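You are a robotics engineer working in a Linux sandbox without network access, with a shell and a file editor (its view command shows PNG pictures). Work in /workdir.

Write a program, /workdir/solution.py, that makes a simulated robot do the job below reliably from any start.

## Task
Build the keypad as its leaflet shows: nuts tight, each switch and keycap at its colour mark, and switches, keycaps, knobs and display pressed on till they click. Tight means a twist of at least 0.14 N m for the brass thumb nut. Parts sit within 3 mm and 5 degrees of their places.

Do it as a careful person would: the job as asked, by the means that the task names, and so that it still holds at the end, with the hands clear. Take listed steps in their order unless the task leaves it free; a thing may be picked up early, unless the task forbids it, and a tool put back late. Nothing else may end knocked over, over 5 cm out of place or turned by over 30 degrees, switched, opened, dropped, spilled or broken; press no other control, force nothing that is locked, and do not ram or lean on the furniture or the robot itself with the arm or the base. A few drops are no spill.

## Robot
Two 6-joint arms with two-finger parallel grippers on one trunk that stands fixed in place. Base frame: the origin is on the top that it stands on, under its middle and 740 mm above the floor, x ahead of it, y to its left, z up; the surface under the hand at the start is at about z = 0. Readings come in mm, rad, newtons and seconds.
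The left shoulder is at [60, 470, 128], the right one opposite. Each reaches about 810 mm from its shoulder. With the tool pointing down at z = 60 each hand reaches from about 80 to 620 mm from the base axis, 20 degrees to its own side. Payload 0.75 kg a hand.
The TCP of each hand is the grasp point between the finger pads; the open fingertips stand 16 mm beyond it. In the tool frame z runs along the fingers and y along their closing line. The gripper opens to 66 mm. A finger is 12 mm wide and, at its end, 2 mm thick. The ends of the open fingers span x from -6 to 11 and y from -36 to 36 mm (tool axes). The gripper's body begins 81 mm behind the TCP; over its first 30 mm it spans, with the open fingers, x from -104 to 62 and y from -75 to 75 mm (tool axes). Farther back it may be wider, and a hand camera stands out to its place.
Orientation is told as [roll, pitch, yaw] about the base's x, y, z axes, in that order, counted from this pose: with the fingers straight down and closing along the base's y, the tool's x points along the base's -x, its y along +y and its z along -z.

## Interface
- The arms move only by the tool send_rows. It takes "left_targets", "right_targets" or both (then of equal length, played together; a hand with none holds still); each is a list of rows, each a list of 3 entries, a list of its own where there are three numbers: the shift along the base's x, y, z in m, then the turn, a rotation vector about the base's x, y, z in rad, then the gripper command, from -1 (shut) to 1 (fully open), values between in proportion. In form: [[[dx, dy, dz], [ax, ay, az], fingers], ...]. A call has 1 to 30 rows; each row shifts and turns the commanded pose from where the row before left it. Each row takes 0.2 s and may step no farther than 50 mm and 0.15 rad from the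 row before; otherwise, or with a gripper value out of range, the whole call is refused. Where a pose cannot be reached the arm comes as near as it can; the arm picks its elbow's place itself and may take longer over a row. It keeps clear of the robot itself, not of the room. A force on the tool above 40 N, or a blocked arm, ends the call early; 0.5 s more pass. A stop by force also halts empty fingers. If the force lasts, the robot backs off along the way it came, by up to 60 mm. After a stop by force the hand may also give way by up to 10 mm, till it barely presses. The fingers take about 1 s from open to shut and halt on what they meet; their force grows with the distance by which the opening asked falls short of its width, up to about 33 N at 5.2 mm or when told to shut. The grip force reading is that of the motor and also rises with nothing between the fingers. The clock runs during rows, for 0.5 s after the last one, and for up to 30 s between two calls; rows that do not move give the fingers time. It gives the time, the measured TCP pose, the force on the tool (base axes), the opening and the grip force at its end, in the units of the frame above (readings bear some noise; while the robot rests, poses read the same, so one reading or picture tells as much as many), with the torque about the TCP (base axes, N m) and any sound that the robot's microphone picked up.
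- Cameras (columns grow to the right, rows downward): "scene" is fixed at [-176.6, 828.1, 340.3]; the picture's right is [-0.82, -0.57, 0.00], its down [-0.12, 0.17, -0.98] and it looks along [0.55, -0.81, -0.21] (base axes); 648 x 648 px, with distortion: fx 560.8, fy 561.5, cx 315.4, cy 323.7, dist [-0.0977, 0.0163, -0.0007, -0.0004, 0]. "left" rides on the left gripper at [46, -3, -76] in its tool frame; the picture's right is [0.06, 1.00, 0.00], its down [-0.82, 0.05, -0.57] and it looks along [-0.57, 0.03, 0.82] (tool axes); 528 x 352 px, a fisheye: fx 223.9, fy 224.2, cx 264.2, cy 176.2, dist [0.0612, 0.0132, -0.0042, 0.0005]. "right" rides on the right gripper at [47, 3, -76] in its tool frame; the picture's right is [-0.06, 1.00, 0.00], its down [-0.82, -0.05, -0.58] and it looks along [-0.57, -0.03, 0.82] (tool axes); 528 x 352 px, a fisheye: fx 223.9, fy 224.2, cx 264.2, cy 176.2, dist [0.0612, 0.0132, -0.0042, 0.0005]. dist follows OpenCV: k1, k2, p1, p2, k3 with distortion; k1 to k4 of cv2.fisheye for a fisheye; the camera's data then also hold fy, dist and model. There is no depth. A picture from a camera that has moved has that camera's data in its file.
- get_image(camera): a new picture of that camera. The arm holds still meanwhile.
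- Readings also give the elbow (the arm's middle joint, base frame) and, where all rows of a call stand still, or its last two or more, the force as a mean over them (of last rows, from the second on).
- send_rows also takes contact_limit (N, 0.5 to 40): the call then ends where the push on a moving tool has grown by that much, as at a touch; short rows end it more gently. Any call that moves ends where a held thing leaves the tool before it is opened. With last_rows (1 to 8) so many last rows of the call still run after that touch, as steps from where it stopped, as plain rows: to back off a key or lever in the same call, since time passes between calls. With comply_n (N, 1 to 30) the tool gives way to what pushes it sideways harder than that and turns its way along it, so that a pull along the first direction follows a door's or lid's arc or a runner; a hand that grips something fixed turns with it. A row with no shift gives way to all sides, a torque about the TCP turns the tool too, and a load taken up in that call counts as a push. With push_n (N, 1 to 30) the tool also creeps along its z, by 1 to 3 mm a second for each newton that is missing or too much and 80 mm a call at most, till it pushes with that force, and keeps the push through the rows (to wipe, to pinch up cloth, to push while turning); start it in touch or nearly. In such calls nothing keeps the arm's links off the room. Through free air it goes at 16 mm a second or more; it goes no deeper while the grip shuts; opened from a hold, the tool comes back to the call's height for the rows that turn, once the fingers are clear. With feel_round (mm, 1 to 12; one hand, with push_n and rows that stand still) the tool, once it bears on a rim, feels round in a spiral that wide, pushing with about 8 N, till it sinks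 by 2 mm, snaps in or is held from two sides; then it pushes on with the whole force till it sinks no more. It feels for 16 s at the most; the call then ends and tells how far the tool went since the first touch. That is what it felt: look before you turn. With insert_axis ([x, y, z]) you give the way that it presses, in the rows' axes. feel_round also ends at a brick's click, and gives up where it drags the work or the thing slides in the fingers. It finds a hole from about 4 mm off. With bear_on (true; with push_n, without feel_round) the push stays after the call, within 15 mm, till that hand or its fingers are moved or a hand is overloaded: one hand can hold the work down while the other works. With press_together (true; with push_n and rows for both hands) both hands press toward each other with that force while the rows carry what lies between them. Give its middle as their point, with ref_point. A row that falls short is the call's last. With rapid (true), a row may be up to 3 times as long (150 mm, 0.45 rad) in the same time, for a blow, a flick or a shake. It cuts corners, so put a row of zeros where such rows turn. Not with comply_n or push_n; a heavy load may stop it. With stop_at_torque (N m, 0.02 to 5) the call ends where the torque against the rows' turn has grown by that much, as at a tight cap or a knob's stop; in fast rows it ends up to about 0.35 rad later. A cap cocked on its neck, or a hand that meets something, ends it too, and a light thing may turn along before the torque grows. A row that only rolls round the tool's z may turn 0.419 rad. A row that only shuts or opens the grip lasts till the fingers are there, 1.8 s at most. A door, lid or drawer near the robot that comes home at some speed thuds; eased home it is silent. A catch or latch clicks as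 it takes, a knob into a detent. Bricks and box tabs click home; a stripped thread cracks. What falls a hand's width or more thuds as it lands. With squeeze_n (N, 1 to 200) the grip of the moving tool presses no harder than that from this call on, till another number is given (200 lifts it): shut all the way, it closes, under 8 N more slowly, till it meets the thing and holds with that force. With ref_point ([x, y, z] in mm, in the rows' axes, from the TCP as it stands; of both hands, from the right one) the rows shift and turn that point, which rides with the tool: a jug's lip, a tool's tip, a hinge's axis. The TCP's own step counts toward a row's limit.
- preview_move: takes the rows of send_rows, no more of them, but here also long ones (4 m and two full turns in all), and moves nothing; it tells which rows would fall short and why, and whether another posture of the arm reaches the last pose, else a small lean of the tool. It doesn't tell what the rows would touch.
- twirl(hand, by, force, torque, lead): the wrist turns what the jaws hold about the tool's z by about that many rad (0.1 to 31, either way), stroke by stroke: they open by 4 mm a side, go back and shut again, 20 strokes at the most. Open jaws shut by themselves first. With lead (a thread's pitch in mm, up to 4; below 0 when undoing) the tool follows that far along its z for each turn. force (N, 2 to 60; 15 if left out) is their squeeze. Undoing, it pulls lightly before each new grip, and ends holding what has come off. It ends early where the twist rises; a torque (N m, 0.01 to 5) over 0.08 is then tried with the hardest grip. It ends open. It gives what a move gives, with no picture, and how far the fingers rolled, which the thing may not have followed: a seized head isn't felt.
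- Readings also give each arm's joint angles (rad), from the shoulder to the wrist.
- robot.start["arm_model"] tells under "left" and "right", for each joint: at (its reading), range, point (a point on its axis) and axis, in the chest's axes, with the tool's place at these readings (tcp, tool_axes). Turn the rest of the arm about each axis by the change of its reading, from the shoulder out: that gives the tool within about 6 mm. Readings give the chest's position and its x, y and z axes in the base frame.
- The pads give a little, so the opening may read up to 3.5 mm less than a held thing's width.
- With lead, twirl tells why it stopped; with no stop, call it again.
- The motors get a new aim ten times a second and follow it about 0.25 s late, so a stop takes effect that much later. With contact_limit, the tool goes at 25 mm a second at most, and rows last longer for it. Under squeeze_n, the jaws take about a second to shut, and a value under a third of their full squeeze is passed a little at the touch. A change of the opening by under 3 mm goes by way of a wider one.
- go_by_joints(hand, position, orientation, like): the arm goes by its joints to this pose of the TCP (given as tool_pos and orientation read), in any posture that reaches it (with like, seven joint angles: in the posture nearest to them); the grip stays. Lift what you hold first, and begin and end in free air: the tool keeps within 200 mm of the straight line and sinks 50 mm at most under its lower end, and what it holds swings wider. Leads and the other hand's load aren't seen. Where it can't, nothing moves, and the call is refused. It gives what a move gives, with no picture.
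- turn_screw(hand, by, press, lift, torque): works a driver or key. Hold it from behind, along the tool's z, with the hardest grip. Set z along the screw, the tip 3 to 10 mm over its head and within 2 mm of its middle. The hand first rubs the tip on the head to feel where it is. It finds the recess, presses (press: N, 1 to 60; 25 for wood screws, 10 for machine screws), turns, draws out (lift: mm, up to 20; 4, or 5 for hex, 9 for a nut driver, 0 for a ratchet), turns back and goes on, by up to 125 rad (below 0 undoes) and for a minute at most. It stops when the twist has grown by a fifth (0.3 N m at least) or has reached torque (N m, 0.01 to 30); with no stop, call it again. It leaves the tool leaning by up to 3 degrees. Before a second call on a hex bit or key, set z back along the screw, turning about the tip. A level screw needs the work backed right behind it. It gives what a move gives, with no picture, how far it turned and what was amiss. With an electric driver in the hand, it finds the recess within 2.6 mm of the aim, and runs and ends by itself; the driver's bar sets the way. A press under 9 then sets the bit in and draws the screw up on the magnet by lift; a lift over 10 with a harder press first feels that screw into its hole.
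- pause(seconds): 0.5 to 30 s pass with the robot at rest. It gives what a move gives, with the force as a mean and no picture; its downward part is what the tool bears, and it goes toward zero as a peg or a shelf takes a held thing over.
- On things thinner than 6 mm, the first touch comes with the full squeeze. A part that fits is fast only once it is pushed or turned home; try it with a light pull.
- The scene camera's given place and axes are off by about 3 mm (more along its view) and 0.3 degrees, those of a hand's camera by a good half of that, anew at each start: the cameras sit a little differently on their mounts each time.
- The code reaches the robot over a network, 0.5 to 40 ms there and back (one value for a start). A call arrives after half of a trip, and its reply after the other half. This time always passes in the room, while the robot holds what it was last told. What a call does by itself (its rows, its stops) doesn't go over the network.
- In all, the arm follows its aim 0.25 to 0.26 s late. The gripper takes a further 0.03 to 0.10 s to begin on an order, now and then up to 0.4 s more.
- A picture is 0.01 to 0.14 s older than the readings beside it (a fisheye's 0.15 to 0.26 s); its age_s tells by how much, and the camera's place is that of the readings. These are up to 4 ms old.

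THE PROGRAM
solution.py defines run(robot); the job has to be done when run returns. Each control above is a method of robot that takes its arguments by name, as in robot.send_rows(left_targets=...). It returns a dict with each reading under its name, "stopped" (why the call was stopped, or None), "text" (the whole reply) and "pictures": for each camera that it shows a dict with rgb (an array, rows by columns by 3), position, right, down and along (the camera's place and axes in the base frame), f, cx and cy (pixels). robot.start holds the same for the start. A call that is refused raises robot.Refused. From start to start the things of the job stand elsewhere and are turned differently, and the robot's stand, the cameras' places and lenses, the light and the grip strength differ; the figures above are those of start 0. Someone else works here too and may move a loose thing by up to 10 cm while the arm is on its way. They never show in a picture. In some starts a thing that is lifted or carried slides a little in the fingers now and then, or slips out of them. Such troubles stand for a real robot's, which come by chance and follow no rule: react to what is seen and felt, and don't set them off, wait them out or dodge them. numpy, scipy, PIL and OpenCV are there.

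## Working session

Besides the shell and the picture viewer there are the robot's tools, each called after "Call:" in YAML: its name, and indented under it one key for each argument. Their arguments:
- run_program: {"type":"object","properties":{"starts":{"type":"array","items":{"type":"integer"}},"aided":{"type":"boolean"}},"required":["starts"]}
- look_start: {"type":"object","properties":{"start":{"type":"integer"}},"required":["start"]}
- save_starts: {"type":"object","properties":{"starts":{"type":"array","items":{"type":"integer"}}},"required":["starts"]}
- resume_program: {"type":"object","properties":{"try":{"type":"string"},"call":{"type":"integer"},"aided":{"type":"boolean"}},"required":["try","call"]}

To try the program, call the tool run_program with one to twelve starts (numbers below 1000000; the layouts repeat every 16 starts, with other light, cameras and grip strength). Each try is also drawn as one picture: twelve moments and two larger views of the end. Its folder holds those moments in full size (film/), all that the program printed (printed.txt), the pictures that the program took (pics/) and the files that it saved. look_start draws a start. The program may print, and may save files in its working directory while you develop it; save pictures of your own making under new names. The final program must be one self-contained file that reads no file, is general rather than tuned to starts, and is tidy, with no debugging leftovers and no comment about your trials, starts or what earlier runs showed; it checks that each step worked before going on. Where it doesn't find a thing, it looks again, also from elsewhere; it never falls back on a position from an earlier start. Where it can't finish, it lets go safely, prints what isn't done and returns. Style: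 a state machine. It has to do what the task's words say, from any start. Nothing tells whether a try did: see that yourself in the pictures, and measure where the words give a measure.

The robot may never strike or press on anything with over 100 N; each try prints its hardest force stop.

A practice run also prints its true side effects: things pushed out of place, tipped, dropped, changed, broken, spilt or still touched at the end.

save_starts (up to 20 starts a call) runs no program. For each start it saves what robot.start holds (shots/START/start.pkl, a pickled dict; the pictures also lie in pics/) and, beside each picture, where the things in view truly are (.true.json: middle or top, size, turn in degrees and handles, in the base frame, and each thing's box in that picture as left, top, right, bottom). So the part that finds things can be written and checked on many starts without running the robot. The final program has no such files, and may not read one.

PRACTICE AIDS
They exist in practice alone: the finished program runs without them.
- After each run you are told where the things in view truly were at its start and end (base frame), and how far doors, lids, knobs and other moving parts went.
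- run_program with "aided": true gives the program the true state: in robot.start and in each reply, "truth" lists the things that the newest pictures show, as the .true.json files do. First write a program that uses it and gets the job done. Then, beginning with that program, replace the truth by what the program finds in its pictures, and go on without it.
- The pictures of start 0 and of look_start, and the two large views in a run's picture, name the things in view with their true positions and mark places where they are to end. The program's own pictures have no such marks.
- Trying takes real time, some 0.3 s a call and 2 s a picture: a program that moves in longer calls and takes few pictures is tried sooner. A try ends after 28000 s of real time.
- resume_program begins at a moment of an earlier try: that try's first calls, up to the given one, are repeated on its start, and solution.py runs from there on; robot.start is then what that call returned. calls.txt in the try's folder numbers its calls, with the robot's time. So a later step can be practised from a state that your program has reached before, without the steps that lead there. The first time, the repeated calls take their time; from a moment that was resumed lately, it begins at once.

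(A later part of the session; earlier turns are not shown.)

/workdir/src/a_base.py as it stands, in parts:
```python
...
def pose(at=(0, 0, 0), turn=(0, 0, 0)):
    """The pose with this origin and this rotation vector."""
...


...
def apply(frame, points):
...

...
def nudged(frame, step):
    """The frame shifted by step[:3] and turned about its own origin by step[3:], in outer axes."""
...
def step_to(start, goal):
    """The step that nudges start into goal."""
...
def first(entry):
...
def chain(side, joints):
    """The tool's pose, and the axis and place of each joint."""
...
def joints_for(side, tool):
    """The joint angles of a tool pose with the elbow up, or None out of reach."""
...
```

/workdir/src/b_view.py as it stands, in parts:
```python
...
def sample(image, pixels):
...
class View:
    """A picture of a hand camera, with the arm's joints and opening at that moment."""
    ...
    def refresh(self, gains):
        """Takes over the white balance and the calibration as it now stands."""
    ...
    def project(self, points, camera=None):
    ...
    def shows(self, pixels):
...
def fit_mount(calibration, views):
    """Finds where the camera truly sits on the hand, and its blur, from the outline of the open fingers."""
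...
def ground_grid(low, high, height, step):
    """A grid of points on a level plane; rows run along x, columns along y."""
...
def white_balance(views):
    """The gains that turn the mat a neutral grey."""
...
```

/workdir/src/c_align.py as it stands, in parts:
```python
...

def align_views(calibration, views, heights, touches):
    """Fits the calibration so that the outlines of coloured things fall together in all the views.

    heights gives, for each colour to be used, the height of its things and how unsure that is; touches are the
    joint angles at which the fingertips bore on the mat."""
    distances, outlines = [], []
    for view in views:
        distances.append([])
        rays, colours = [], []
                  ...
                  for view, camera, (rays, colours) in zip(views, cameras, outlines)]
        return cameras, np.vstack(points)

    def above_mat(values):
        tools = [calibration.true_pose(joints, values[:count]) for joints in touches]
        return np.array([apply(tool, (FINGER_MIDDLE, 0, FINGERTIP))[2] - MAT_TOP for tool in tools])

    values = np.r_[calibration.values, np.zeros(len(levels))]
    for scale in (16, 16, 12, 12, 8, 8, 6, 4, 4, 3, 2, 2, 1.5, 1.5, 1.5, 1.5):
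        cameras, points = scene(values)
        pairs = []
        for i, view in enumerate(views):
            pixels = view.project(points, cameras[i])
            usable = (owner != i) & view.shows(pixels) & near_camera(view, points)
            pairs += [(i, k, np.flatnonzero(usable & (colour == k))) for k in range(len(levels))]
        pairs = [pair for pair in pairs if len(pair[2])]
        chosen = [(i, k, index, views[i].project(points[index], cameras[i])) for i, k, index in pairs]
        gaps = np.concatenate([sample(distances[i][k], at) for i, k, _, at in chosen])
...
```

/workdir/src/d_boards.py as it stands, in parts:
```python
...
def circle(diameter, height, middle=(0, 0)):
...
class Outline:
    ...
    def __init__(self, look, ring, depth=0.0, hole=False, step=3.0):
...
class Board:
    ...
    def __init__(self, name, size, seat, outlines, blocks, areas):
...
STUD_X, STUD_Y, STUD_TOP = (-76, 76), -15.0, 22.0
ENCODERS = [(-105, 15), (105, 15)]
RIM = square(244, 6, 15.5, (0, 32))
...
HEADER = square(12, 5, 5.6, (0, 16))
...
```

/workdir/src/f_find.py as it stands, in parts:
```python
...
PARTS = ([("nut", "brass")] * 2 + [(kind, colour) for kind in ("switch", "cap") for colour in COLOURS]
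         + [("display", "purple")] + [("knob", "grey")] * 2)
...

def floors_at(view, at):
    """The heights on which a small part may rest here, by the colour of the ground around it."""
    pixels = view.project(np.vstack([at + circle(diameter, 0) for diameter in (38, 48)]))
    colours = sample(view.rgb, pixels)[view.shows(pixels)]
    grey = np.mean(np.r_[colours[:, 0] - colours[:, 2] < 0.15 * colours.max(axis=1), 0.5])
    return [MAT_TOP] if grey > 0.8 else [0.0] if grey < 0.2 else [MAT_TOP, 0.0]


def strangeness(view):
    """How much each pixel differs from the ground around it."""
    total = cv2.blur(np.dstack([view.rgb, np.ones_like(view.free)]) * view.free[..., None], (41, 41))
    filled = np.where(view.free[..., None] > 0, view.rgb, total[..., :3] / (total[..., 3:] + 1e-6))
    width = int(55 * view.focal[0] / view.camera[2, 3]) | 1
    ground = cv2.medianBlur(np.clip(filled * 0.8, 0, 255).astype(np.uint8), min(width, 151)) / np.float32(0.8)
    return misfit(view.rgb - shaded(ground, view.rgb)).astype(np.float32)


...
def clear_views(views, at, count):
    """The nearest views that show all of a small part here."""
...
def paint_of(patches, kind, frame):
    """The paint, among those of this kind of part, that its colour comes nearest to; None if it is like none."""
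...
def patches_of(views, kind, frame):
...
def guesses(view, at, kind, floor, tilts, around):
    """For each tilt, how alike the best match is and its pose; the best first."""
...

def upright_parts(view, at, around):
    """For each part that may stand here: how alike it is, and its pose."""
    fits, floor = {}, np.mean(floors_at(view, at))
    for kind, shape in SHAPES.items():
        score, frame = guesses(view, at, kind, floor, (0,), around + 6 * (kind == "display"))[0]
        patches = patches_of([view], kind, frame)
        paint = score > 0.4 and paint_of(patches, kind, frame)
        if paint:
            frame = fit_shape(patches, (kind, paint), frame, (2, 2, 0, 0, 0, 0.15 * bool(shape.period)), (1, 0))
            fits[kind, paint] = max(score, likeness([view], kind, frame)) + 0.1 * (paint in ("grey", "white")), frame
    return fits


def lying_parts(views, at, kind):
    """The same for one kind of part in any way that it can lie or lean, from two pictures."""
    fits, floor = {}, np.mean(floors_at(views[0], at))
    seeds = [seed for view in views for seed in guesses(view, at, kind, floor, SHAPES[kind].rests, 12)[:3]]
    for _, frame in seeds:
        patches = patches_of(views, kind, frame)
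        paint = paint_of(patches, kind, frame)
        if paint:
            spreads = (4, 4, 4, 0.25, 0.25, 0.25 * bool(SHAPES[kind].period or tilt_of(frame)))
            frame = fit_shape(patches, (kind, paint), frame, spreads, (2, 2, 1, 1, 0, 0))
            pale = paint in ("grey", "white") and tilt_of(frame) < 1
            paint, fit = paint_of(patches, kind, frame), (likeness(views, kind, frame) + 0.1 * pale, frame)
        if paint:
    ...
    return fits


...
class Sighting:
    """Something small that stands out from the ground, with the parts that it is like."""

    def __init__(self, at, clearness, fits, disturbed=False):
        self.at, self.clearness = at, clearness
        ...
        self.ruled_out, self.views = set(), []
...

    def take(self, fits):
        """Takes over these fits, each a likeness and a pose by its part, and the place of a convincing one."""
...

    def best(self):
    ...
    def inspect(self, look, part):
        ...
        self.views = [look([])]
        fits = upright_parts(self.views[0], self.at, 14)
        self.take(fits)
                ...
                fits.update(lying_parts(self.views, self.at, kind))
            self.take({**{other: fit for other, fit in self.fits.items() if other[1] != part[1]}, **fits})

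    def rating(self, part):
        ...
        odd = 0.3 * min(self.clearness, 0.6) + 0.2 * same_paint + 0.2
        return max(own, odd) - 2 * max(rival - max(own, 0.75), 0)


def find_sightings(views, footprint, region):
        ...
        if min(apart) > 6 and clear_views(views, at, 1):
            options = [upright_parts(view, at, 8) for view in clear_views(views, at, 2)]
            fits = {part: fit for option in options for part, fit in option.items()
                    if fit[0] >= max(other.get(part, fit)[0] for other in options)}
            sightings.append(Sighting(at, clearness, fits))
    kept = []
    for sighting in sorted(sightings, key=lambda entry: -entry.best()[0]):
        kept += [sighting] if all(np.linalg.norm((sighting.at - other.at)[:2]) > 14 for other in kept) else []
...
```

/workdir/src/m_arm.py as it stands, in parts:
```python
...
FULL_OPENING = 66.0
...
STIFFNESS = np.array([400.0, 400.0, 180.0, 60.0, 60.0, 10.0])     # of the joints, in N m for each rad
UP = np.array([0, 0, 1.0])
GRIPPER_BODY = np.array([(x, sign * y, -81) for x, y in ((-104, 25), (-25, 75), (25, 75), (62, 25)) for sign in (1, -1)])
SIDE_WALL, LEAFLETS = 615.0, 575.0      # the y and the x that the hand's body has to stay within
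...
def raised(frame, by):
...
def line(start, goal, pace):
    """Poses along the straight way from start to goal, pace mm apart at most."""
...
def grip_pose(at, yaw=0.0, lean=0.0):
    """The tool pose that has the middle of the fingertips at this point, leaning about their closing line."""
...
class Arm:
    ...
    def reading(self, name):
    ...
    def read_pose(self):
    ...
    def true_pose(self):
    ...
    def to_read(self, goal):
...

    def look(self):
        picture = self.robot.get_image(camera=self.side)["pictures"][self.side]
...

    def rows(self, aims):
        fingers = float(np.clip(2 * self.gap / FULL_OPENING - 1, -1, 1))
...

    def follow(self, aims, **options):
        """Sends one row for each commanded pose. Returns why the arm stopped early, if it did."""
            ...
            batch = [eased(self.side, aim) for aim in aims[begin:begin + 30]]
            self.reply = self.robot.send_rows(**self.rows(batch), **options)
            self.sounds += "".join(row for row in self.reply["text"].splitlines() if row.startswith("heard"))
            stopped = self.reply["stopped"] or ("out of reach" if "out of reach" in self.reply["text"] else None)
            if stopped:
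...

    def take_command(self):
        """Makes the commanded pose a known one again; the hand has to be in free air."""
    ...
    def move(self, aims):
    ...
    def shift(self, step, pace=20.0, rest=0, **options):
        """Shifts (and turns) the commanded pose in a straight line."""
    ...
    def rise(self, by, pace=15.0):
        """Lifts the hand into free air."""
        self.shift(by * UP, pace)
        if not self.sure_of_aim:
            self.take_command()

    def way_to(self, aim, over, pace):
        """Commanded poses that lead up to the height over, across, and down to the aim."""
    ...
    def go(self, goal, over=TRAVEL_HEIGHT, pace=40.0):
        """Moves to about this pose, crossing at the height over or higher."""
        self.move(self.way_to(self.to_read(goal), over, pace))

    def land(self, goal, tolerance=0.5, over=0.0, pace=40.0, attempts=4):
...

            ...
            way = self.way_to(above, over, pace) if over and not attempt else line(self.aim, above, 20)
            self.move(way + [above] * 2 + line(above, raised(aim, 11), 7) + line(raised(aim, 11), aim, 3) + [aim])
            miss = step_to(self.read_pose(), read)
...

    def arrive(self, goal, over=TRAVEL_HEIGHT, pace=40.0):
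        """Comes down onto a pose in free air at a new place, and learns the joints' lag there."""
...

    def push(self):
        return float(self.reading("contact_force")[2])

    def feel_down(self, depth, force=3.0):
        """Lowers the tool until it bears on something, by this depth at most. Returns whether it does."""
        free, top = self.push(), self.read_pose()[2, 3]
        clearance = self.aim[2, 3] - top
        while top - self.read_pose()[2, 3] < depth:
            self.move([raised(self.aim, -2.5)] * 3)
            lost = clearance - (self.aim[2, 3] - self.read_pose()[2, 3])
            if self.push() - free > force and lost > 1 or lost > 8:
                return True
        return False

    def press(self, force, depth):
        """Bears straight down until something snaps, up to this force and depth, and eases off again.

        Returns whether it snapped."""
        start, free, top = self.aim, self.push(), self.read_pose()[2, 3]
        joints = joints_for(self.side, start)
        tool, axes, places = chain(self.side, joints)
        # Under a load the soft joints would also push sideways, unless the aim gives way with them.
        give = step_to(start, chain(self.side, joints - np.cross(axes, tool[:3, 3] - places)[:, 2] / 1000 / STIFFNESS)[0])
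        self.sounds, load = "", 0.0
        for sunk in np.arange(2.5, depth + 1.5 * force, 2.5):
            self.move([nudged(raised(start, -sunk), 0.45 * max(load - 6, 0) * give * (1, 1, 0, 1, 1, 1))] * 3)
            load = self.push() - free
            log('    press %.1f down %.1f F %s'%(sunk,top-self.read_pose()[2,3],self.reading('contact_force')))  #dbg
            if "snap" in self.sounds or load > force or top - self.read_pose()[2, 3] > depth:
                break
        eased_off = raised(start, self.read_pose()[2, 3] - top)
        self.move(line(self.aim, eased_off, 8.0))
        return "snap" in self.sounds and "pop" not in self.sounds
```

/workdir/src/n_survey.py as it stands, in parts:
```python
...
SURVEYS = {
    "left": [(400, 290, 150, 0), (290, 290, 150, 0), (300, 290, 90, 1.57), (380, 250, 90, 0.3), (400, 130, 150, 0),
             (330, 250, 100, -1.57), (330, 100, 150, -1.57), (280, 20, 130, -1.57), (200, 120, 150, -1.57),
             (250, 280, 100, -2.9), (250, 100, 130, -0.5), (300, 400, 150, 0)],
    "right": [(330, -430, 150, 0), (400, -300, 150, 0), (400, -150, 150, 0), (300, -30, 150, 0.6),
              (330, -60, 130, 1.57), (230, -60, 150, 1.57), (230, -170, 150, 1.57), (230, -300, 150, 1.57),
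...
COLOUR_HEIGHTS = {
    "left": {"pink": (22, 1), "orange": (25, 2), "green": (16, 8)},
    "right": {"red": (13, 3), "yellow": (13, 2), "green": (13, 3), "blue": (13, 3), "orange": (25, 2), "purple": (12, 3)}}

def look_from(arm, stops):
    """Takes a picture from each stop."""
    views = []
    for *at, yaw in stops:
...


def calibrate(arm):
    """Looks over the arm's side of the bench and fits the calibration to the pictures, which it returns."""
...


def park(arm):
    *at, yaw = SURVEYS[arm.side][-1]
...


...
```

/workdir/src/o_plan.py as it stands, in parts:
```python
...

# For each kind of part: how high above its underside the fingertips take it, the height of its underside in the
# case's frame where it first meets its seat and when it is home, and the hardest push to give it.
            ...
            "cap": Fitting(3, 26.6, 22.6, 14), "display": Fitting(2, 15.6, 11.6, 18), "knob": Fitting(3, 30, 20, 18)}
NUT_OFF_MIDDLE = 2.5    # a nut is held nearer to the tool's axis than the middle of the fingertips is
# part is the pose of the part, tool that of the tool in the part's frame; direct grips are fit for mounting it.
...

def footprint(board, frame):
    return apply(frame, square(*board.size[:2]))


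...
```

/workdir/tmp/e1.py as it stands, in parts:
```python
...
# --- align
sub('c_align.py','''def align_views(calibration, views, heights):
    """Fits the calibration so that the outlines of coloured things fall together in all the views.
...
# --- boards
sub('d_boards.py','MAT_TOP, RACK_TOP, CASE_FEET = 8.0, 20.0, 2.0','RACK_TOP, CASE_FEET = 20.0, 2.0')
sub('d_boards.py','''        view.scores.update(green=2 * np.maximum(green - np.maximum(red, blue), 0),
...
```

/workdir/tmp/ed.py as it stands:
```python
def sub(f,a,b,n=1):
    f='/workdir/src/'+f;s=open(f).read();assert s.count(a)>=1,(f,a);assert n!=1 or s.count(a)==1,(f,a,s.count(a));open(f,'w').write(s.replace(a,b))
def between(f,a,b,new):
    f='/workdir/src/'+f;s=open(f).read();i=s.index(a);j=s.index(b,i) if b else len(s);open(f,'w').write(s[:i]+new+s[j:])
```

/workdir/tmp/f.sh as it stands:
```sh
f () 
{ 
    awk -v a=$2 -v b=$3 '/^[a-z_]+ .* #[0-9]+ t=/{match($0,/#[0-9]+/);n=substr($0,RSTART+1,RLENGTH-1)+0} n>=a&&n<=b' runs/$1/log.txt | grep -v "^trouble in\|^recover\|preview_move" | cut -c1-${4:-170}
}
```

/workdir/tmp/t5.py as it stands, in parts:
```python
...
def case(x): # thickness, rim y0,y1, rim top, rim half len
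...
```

```bash
cd /workdir; . tmp/f.sh; awk '/^align_part brass nut/{p=1} p' runs/027_start13/log.txt | grep -v "preview\|^trouble" | cut -c1-150 | head -75; awk '/^align_part brass nut/{p=1} p' runs/027_start15/log.txt | grep -v "preview\|^trouble" | cut -c1-150 | head -30
```

```text
align_part brass nut #757 t=1500 cpu=307 wall=3058
  case #759 [310.8  -5.7   9.6] [ -0.1   0.  150.2] [0.91 0.68] [116  17] [123  20]
  case #761 [310.7  -5.7   9.7] [ -0.1   0.  150.3] [0.92 0.51] [110  19] [114  32]
  hover miss [ 0.1  0.1  0.  -0.1 -0.2 -0.1]
run_nut_down brass nut #761 t=1507 cpu=307 wall=3072
  on stud [-0.   0.4  2.7]
    regrip off [-0.  -0.1 -2.5] op 18.6
    regrip off [3.1 2.1 4.4] op 19.1
    regrip off [1.4 0.3 3.7] op 19.2
    regrip off [-0.  -0.8  3.4] op 18.6
    regrip off [0.9 1.5 3.4] op 19.4
    regrip off [0.3 0.5 1.5] op 18.8
    regrip off [0.5 0.5 1.5] op 19.3
    regrip off [-0.6 -0.3  1.2] op 19.1
    regrip off [ 0.7 -0.4  0.2] op 18.7
  #812 send_rows {'stop_at_torque': 0.1} | stopped in row 5 (right hand): the torque grew by the amount asked; the commanded pose is now the measured 
take_nut_anew brass nut #812 t=1604 cpu=308 wall=3337
  case #817 [311.8  -3.7  10.2] [  0.1  -0.1 151.1] [0.92 0.59] [111  23] [115  34]
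  nut on stud 0.98 [-0. -0.  0.]
tighten_nut brass nut #821 t=1626 cpu=309 wall=3370
    regrip off [0.9 0.3 2.5] op 18.8
    twist 0.28 
    regrip off [4.  0.2 3. ] op 18.5
    twist 0.08 
    regrip off [2.2 1.9 3.1] op 18.9
    twist 0.17 
    regrip off [-3.1  6.   1.7] op 18.9
    twist 0.24 
DONE brass nut failures 0
  awkward 0.30 goal None None
find_part brass nut #843 t=1659 cpu=309 wall=3437
  inspect ('nut', 'brass') [ 372. -219.   14.] [845, 847] {} 
TROUBLE the brass nut is not where it had been
recover brass nut #853 t=1676 cpu=313 wall=3463
  awkward 0.30 goal None None
find_part brass nut #854 t=1680 cpu=313 wall=3466
  inspect ('nut', 'brass') [ 366. -130.   14.] [856] {'capyel': 0.63, 'nutbra': 0.99} [ 365.7 -130.2    8. ] [0. 0. 0.]
pick_part brass nut #856 t=1682 cpu=314 wall=3470
  grip cost 0.00 direct True gap 34.302231959039275 [ 366.7 -130.2   26.7] [0. 0. 0.]
  pre #859 [ 364.5 -130.3    4.8] [0. 0. 0.] 1.08
  pre #861 [ 364.7 -130.2    5.4] [0. 0. 0.] 1.05
  shut 18.6 off [ 0.79  1.5   1.17 -0.01  0.    0.  ]
check_hold brass nut #873 t=1716 cpu=317 wall=3508
  hold #875 loose [ 0.3 -0.1 -1.1  0.   1.5 -0. ] 0.66 tight [-0.2 -0.1 -0.9] 0.66 at [ 1.6 -0.1 19. ]
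align_part brass nut #875 t=1721 cpu=317 wall=3517
  case #877 [312.5  -5.1   9.8] [ -0.    0.  150.8] [0.95 0.31] [140  10] [143  27]
  case #877 [312.5  -5.1   9.8] [ -0.    0.  150.8] [0.95 0.27] [139   9] [142  28]
  locate keypad [312.7  -4.5  10. ] [ -0.3   0.2 151. ] [0.91 0.78] [253  25] [274  27]
  locate keypad [312.5  -4.6   9.9] [ -0.2   0.2 151. ] [0.92 0.8 ] [486  47] [525  54]
TROUBLE the case was not where it had been
recover brass nut #883 t=1738 cpu=320 wall=3546
check_hold brass nut #884 t=1740 cpu=320 wall=3550
  hold #886 loose [ 0.4  0.1 -0.  -0.   1.3  0.1] 0.65 tight [0.1 0.1 0. ] 0.66 at [ 1.7 -0.1 19. ]
align_part brass nut #886 t=1746 cpu=321 wall=3563
  case #888 [312.8  -5.   10.1] [ -0.    0.  150.9] [0.93 0.38] [141  14] [146  32]
  case #893 [312.5  -5.   10. ] [  0.    0.1 150.9] [0.93 0.35] [125  13] [129  32]
  hover miss [ 0.4 -0.6  1.3  0.1 -0.   0.2]
run_nut_down brass nut #893 t=1763 cpu=322 wall=3593
  on stud [ 1.  -0.5  1.8]
    regrip off [0.3 0.8 1.7] op 19.1
    regrip off [ 2.8 -1.4  5.4] op 19.2
    regrip off [ 2.7 -1.4  5.2] op 18.5
    regrip off [3.4 0.7 5. ] op 18.6
    regrip off [ 3.8 -1.6  1.8] op 19.4
    regrip off [ 3.7 -0.4  1.7] op 18.4
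    regrip off [ 1.4 -1.2  1.5] op 18.5
  #935 send_rows {'stop_at_torque': 0.1} | stopped in row 12 (right hand): the torque grew by the amount asked; the commanded pose is now the measured
take_nut_anew brass nut #935 t=1844 cpu=322 wall=3780
  case #941 [311.4  -7.3  10. ] [  0.    0.1 151.7] [0.89 0.41] [150  19] [164  41]
  nut on stud 0.84 [ 0.6 -0.   0. ]
tighten_nut brass nut #945 t=1864 cpu=323 wall=3802
    regrip off [0.4 0.5 4.6] op 17.9
    twist 0.11 
    regrip off [ 3.7 -0.4  4.7] op 18.8
    twist 0.05 
align_part brass nut #848 t=1688 cpu=326 wall=3340
  case #850 [327.4 -15.7  16.3] [  0.    0.  -32.5] [0.68 0.23] [86  7] [122  25]
  case #850 [327.4 -15.7  16.3] [  0.    0.  -32.5] [0.67 0.23] [85  7] [122  25]
  locate keypad [376.2 -46.2  15.2] [  0.2   0.2 -32.1] [0.65 0.24] [142   6] [215  20]
  locate keypad [327.5 -15.9  15.2] [  0.8   0.3 -32.4] [0.74 0.69] [396  69] [531  95]
TROUBLE the case was not where it had been
recover brass nut #855 t=1700 cpu=329 wall=3366
check_hold brass nut #856 t=1703 cpu=329 wall=3370
  hold #858 loose [ 0.2 -0.   0.   0.   0.9  0. ] 0.64 tight [-0.1 -0.   0.3] 0.64 at [ 0.  -0.2 19.2]
align_part brass nut #858 t=1707 cpu=329 wall=3378
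  case #860 [327.7 -15.9  15.4] [  0.    0.  -32.5] [0.79 0.31] [98 11] [119  31]
  case #860 [327.6 -15.9  15.4] [  0.    0.  -32.5] [0.79 0.31] [98 11] [119  31]
  locate keypad [381.  -49.2  15.2] [  0.2   0.2 -32.1] [0.69 0.03] [143   1] [203  26]
  locate keypad [327.5 -15.8  15.6] [  0.8   0.7 -32.1] [0.68 0.65] [430  82] [627 122]
TROUBLE the case was not where it had been
recover brass nut #865 t=1719 cpu=333 wall=3406
check_hold brass nut #866 t=1722 cpu=333 wall=3409
  hold #868 loose [ 0.2  0.   0.  -0.1  0.6 -0. ] 0.65 tight [-0.  -0.   0.2] 0.65 at [ 0.  -0.2 19.4]
align_part brass nut #868 t=1725 cpu=334 wall=3416
  case #870 [327.6 -15.6  15.6] [  0.    0.1 -32.5] [0.79 0.26] [97  8] [118  26]
  case #870 [327.6 -15.6  15.6] [  0.    0.  -32.5] [0.79 0.26] [97  8] [118  26]
  locate keypad [376.2 -46.3  15.3] [  0.2   0.1 -32.1] [0.69 0.22] [151   6] [215  22]
  locate keypad [327.6 -16.2  14.4] [  0.5   0.4 -32.4] [0.58 0.74] [372  95] [637 124]
TROUBLE the case was not where it had been
recover brass nut #875 t=1737 cpu=336 wall=3440
set_part_down brass nut #876 t=1740 cpu=337 wall=3443
  hold #878 loose [ 0.8  0.  -0.4 -0.   3.3 -0. ] 0.76 tight [ 0.2  0.  -0.1] 0.77 at [ 0.2 -0.2 19.2]
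  set down [ 357.3 -218.2    8. ] [ 0.  -0.5  0. ] tool [ 357.5 -218.    27.3] [0. 0. 0.]
  awkward 0.34 goal None None
find_part brass nut #884 t=1757 cpu=339 wall=3468
```

```bash
cd /workdir; cp -r src /tmp/src_before_e2; cat > tmp/e2.py <<'EOF'
exec(open('/workdir/tmp/ed.py').read())
sub('d_boards.py','ENCODERS = [(-105, 15), (105, 15)]','ENCODERS = [(-104, 14), (104, 14)]')

# ---- c_align
sub('c_align.py','def align_views(calibration, views, heights, touches):','def align_views(calibration, views, heights, touches=()):')
sub('c_align.py','''    for scale in (16, 16, 12, 12, 8, 8, 6, 4, 4, 3, 2, 2, 1.5, 1.5, 1.5, 1.5):
''','''    coarse = () if touches else (16, 16, 12, 12, 8, 8, 6)
    for scale in coarse + (4, 4, 3, 2, 2, 1.5, 1.5, 1.5, 1.5):
''')

# ---- m_arm
f='m_arm.py'
sub(f,'''UP = np.array([0, 0, 1.0])
''','''LIGHT_PUSH = 9.5            # in N, for a part that has not yet found its hole
UP = np.array([0, 0, 1.0])
''')
between(f,'    def look(self):','    def rows(self','''    def listen(self, reply):
        self.sounds += "".join(row for row in reply["text"].splitlines() if row.startswith("heard"))
        return reply

    def clicked(self):
        """Whether something has snapped in and has not popped out again."""
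        return self.sounds.rfind("snap") > self.sounds.rfind("pop")

    def look(self):
        picture = self.listen(self.robot.get_image(camera=self.side))["pictures"][self.side]
        return View(picture, self.calibration, float(self.reading("opening")), self.gains)

''')
sub(f,'''            self.reply = self.robot.send_rows(**self.rows(batch), **options)
            self.sounds += "".join(row for row in self.reply["text"].splitlines() if row.startswith("heard"))
''','''            self.reply = self.listen(self.robot.send_rows(**self.rows(batch), **options))
''')
sub(f,'''        self.shift(by * UP, pace)
''','''        self.shift(by * UP, pace, rest=2)
''')
sub(f,'''        """Moves to about this pose, crossing at the height over or higher."""
        self.move(self.way_to(self.to_read(goal), over, pace))
''','''        """Comes to rest at about this pose, crossing at the height over or higher."""
        aims = self.way_to(self.to_read(goal), over, pace)
        self.move(aims + aims[-1:] * 3)
''')
sub(f,"line(raised(aim, 11), aim, 3) + [aim])","line(raised(aim, 11), aim, 3) + [aim] * 2)")
between(f,'    def push(self):',None,'''    def push(self):
        return float(self.reading("contact_force")[2])

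    def twist(self):
        return float(self.reading("torque")[2])

    def feel_down(self, depth, force=3.0):
        """Lowers the tool until it just bears on something, by this depth at most. Returns whether it does."""
        free, top = self.push(), self.read_pose()[2, 3]
        lead = self.aim[2, 3] - top
        while top - self.read_pose()[2, 3] < depth:
            self.move([raised(self.aim, -2.5)] * 3)
            lost = lead - (self.aim[2, 3] - self.read_pose()[2, 3])
            if self.push() - free > force and lost > 1 or lost > 8:
                log('    felt after %.1f lost %.1f push %.1f'%(top-self.read_pose()[2,3],lost,self.push()-free))  #dbg
                self.move([raised(self.aim, lost)] * 2)
                return True
        return False

    def press(self, force, depth, lightly=0.0):
        """Bears straight down until something snaps, up to this force and depth, and eases off again.

        Over the first mm of the way, as many as lightly tells, it gives only a light push."""
        start, free, top = self.aim, self.push(), self.read_pose()[2, 3]
        joints = joints_for(self.side, start)
        tool, axes, places = chain(self.side, joints)
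        # Under a load the soft joints would also push sideways, unless the aim gives way with them.
        bent = joints - np.cross(axes, tool[:3, 3] - places)[:, 2] / 1000 / STIFFNESS
        give = step_to(start, chain(self.side, bent)[0]) * (1, 1, 0, 1, 1, 1)
        load = down = 0.0
        seen = []  #dbg
        for sunk in np.arange(2.5, depth + 1.5 * force, 2.5):
            self.move([nudged(raised(start, -sunk), 0.45 * max(load - 6, 0) * give)] * 3)
            load, down = self.push() - free, top - self.read_pose()[2, 3]
            seen.append('%.1f/%.0f'%(down,load))  #dbg
            if self.clicked() or load > (force if down > lightly else LIGHT_PUSH) or down > depth:
                break
        log('    press lightly %.1f'%lightly,*seen)  #dbg
        self.move(line(self.aim, raised(start, -down), 8.0))

    def feel_round(self, force):
        """Seeks the hole under the part in the hand and pushes the part into it."""
        self.follow([self.aim] * 30, push_n=force, feel_round=3)
        self.aim, self.sure_of_aim = self.read_pose(), False
''')

# ---- n_survey
f='n_survey.py'
sub(f,'''

def look_from(arm, stops):''','''TOUCH_PLACES = np.array([(230, -340, 0), (410, -340, 0), (420, -60, 0), (230, -60, 0)])


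def look_from(arm, stops):''')
between(f,'def calibrate(arm):','def park(arm):','''def align(arm, views, touches=()):
    align_views(arm.calibration, views, COLOUR_HEIGHTS[arm.side], touches)
    for view in views:
        view.refresh(arm.gains)


def calibrate(arm):
    """Looks over the arm's side of the bench and fits the calibration to the pictures, which it returns."""
    arm.gap = FULL_OPENING
    arm.take_command()
    views = look_from(arm, SURVEYS[arm.side])
    fit_mount(arm.calibration, views)
    arm.gains = white_balance(views)
    for view in views:
        view.refresh(arm.gains)
    align(arm, views)
    return views


def touch_mat(arm, spots):
    """Touches the mat with the shut fingers at each spot. Returns the joint angles of the touches that met it."""
    arm.gap, touches = 0, []
    for spot in spots:
        arm.arrive(grip_pose(spot + 20 * UP), over=70)
        touched = arm.feel_down(30)
        log('  touch',spot.round(),touched,'%.1f'%(apply(arm.true_pose(),(FINGER_MIDDLE,0,FINGERTIP))[2]-MAT_TOP))  #dbg
        if touched and apply(arm.true_pose(), (FINGER_MIDDLE, 0, FINGERTIP))[2] < MAT_TOP + 8:
            touches.append(joints_for(arm.side, arm.read_pose()))
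    arm.rise(40)
    arm.gap = FULL_OPENING
    return touches


''')

# ---- o_plan
f='o_plan.py'
between(f,'# For each kind of part','NUT_OFF_MIDDLE','''# For each kind of part: how high above its underside the fingertips take it; the height of its underside in the
# case's frame where it first meets its seat, where it has surely found it and where it is home; the hardest push.
Fitting = namedtuple("Fitting", "tips entry found home force")
FITTINGS = {"nut": Fitting(4, STUD_TOP, 20, 16.6, 0), "switch": Fitting(7.5, 16.6, 14.3, 11.6, 16),
            "cap": Fitting(3.5, 26.6, 21.3, 22.6, 14), "display": Fitting(3, 15.6, 13.8, 11.6, 16),
            "knob": Fitting(4, 29, 26, 20, 18)}
TIGHT = 0.14            # the twist of a tight nut, in N m
''')
sub(f,'''def footprint(board, frame):''','''def by_header(tool):
    """The same grip, moved onto the header of the circuit board."""
    return pose(HEADER.mean(axis=0) - 3.5 * UP - apply(tool, (FINGER_MIDDLE, 0, FINGERTIP))) @ tool


def away_from_mat(view, board, frame):
    """For a board on the table with the mat's edge close along one side, the way off it (-1 or 1 across); else 0."""
    near, far = (grey_share(view, apply(frame, [(x, sign * (board.size[1] / 2 + 11), 5) for x in range(-60, 61, 5)]))
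                 for sign in (-1, 1))
    return np.sign(near - far) if frame[2, 3] < 4.5 and abs(near - far) > 0.3 else 0


def footprint(board, frame):''')

# ---- f_find
f='f_find.py'
between(f,'def floors_at(view, at):','def strangeness','''def grey_share(view, points):
    """How many of these points show the grey of the mat rather than the table."""
    pixels = view.project(points)
    colours = sample(view.rgb, pixels)[view.shows(pixels)]
    return np.mean(np.r_[colours[:, 0] - colours[:, 2] < 0.15 * colours.max(axis=1), 0.5])


def floors_at(view, at):
    """The heights on which a small part may rest here, by the colour of the ground around it."""
    grey = grey_share(view, np.vstack([at + circle(diameter, 0) for diameter in (38, 48)]))
    return [MAT_TOP] if grey > 0.8 else [0.0] if grey < 0.2 else [MAT_TOP, 0.0]


''')
sub(f,'''def upright_parts(view, at, around):
    """For each part that may stand here: how alike it is, and its pose."""
    fits, floor = {}, np.mean(floors_at(view, at))
''','''def upright_parts(view, at, floor, around):
    """For each part that may stand here: how alike it is, and its pose."""
    fits = {}
''')
sub(f,'''def lying_parts(views, at, kind):
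    """The same for one kind of part in any way that it can lie or lean, from two pictures."""
    fits, floor = {}, np.mean(floors_at(views[0], at))
''','''def lying_parts(views, at, floor, kind):
    """The same for one kind of part in any way that it can lie or lean, from two pictures."""
    fits = {}
''')
between(f,'    def __init__(self, at, clearness, fits, disturbed=False):','    def take(self, fits):','''    def __init__(self, at, clearness, fits, disturbed=False, floor=None):
        self.at, self.clearness = at, clearness
        self.disturbed = disturbed      # whether it may have fallen or been knocked
        self.floor = floor              # about how high it rests, if it lies on the keypad
        self.ruled_out, self.views = set(), []
        self.take(fits)

''')
between(f,'        fits = upright_parts(self.views[0], self.at, 14)','            self.take({**','''        floors = [self.floor] if self.floor else floors_at(self.views[0], self.at)
        self.take(upright_parts(self.views[0], self.at, np.mean(floors), 14))
        if self.best()[0] < 0.82 or self.disturbed or len(floors) > 1:
            self.views.append(look(self.views))
            fits = {}
            for kind in {kind for kind, paint in PARTS if paint == part[1]}:
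                fits.update(lying_parts(self.views, self.at, np.mean(floors), kind))
''')
sub(f,'''        return max(own, odd) - 2 * max(rival - max(own, 0.75), 0)
''','''        return max(own, odd) - 2 * max(rival - max(own, 0.75), 0) + 0.4 * (self.disturbed and own > 0)
''')
sub(f,'''            options = [upright_parts(view, at, 8) for view in clear_views(views, at, 2)]
''','''            options = [upright_parts(view, at, np.mean(floors_at(view, at)), 8) for view in clear_views(views, at, 2)]
''')
between(f,'    kept = []\n',None,'''    return distinct(sightings)


def find_strays(views, case, part, mounted):
    """Sightings of a part that may have fallen onto the keypad; mounted are the places of parts that look like it."""
    kind, floor, sightings = part[0], case[2, 3] + 14, []
    for at in apply(case, ground_grid((-110, -22), (111, 23), 20, 22.0).reshape(-1, 3)):
        for view in clear_views(views, at, 1):
            score, frame = guesses(view, at, kind, floor, SHAPES[kind].rests, 12)[0]
            middle = apply(frame, SHAPES[kind].middle)
            if (score > 0.5 and paint_of(patches_of([view], kind, frame), kind, frame) == part[1]
                    and all(np.linalg.norm((middle - place)[:2]) > 9 for place in mounted)):
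                sightings.append(Sighting(middle, 0.3, {part: (score, frame)}, score > 0.68, floor))
    return distinct(sightings)[:2]


def distinct(sightings):
    """One sighting for each place, the most convincing first."""
    kept = []
    for sighting in sorted(sightings, key=lambda entry: -entry.best()[0]):
        kept += [sighting] if all(np.linalg.norm((sighting.at - other.at)[:2]) > 14 for other in kept) else []
    return kept
''')
sub(f,'if self.best()[0] < 0.82 or self.disturbed or len(floors) > 1:','if self.best()[0] < 0.82 or self.disturbed or self.floor or len(floors) > 1:')
EOF
python3 tmp/e2.py && echo ok
```

```text
ok
```

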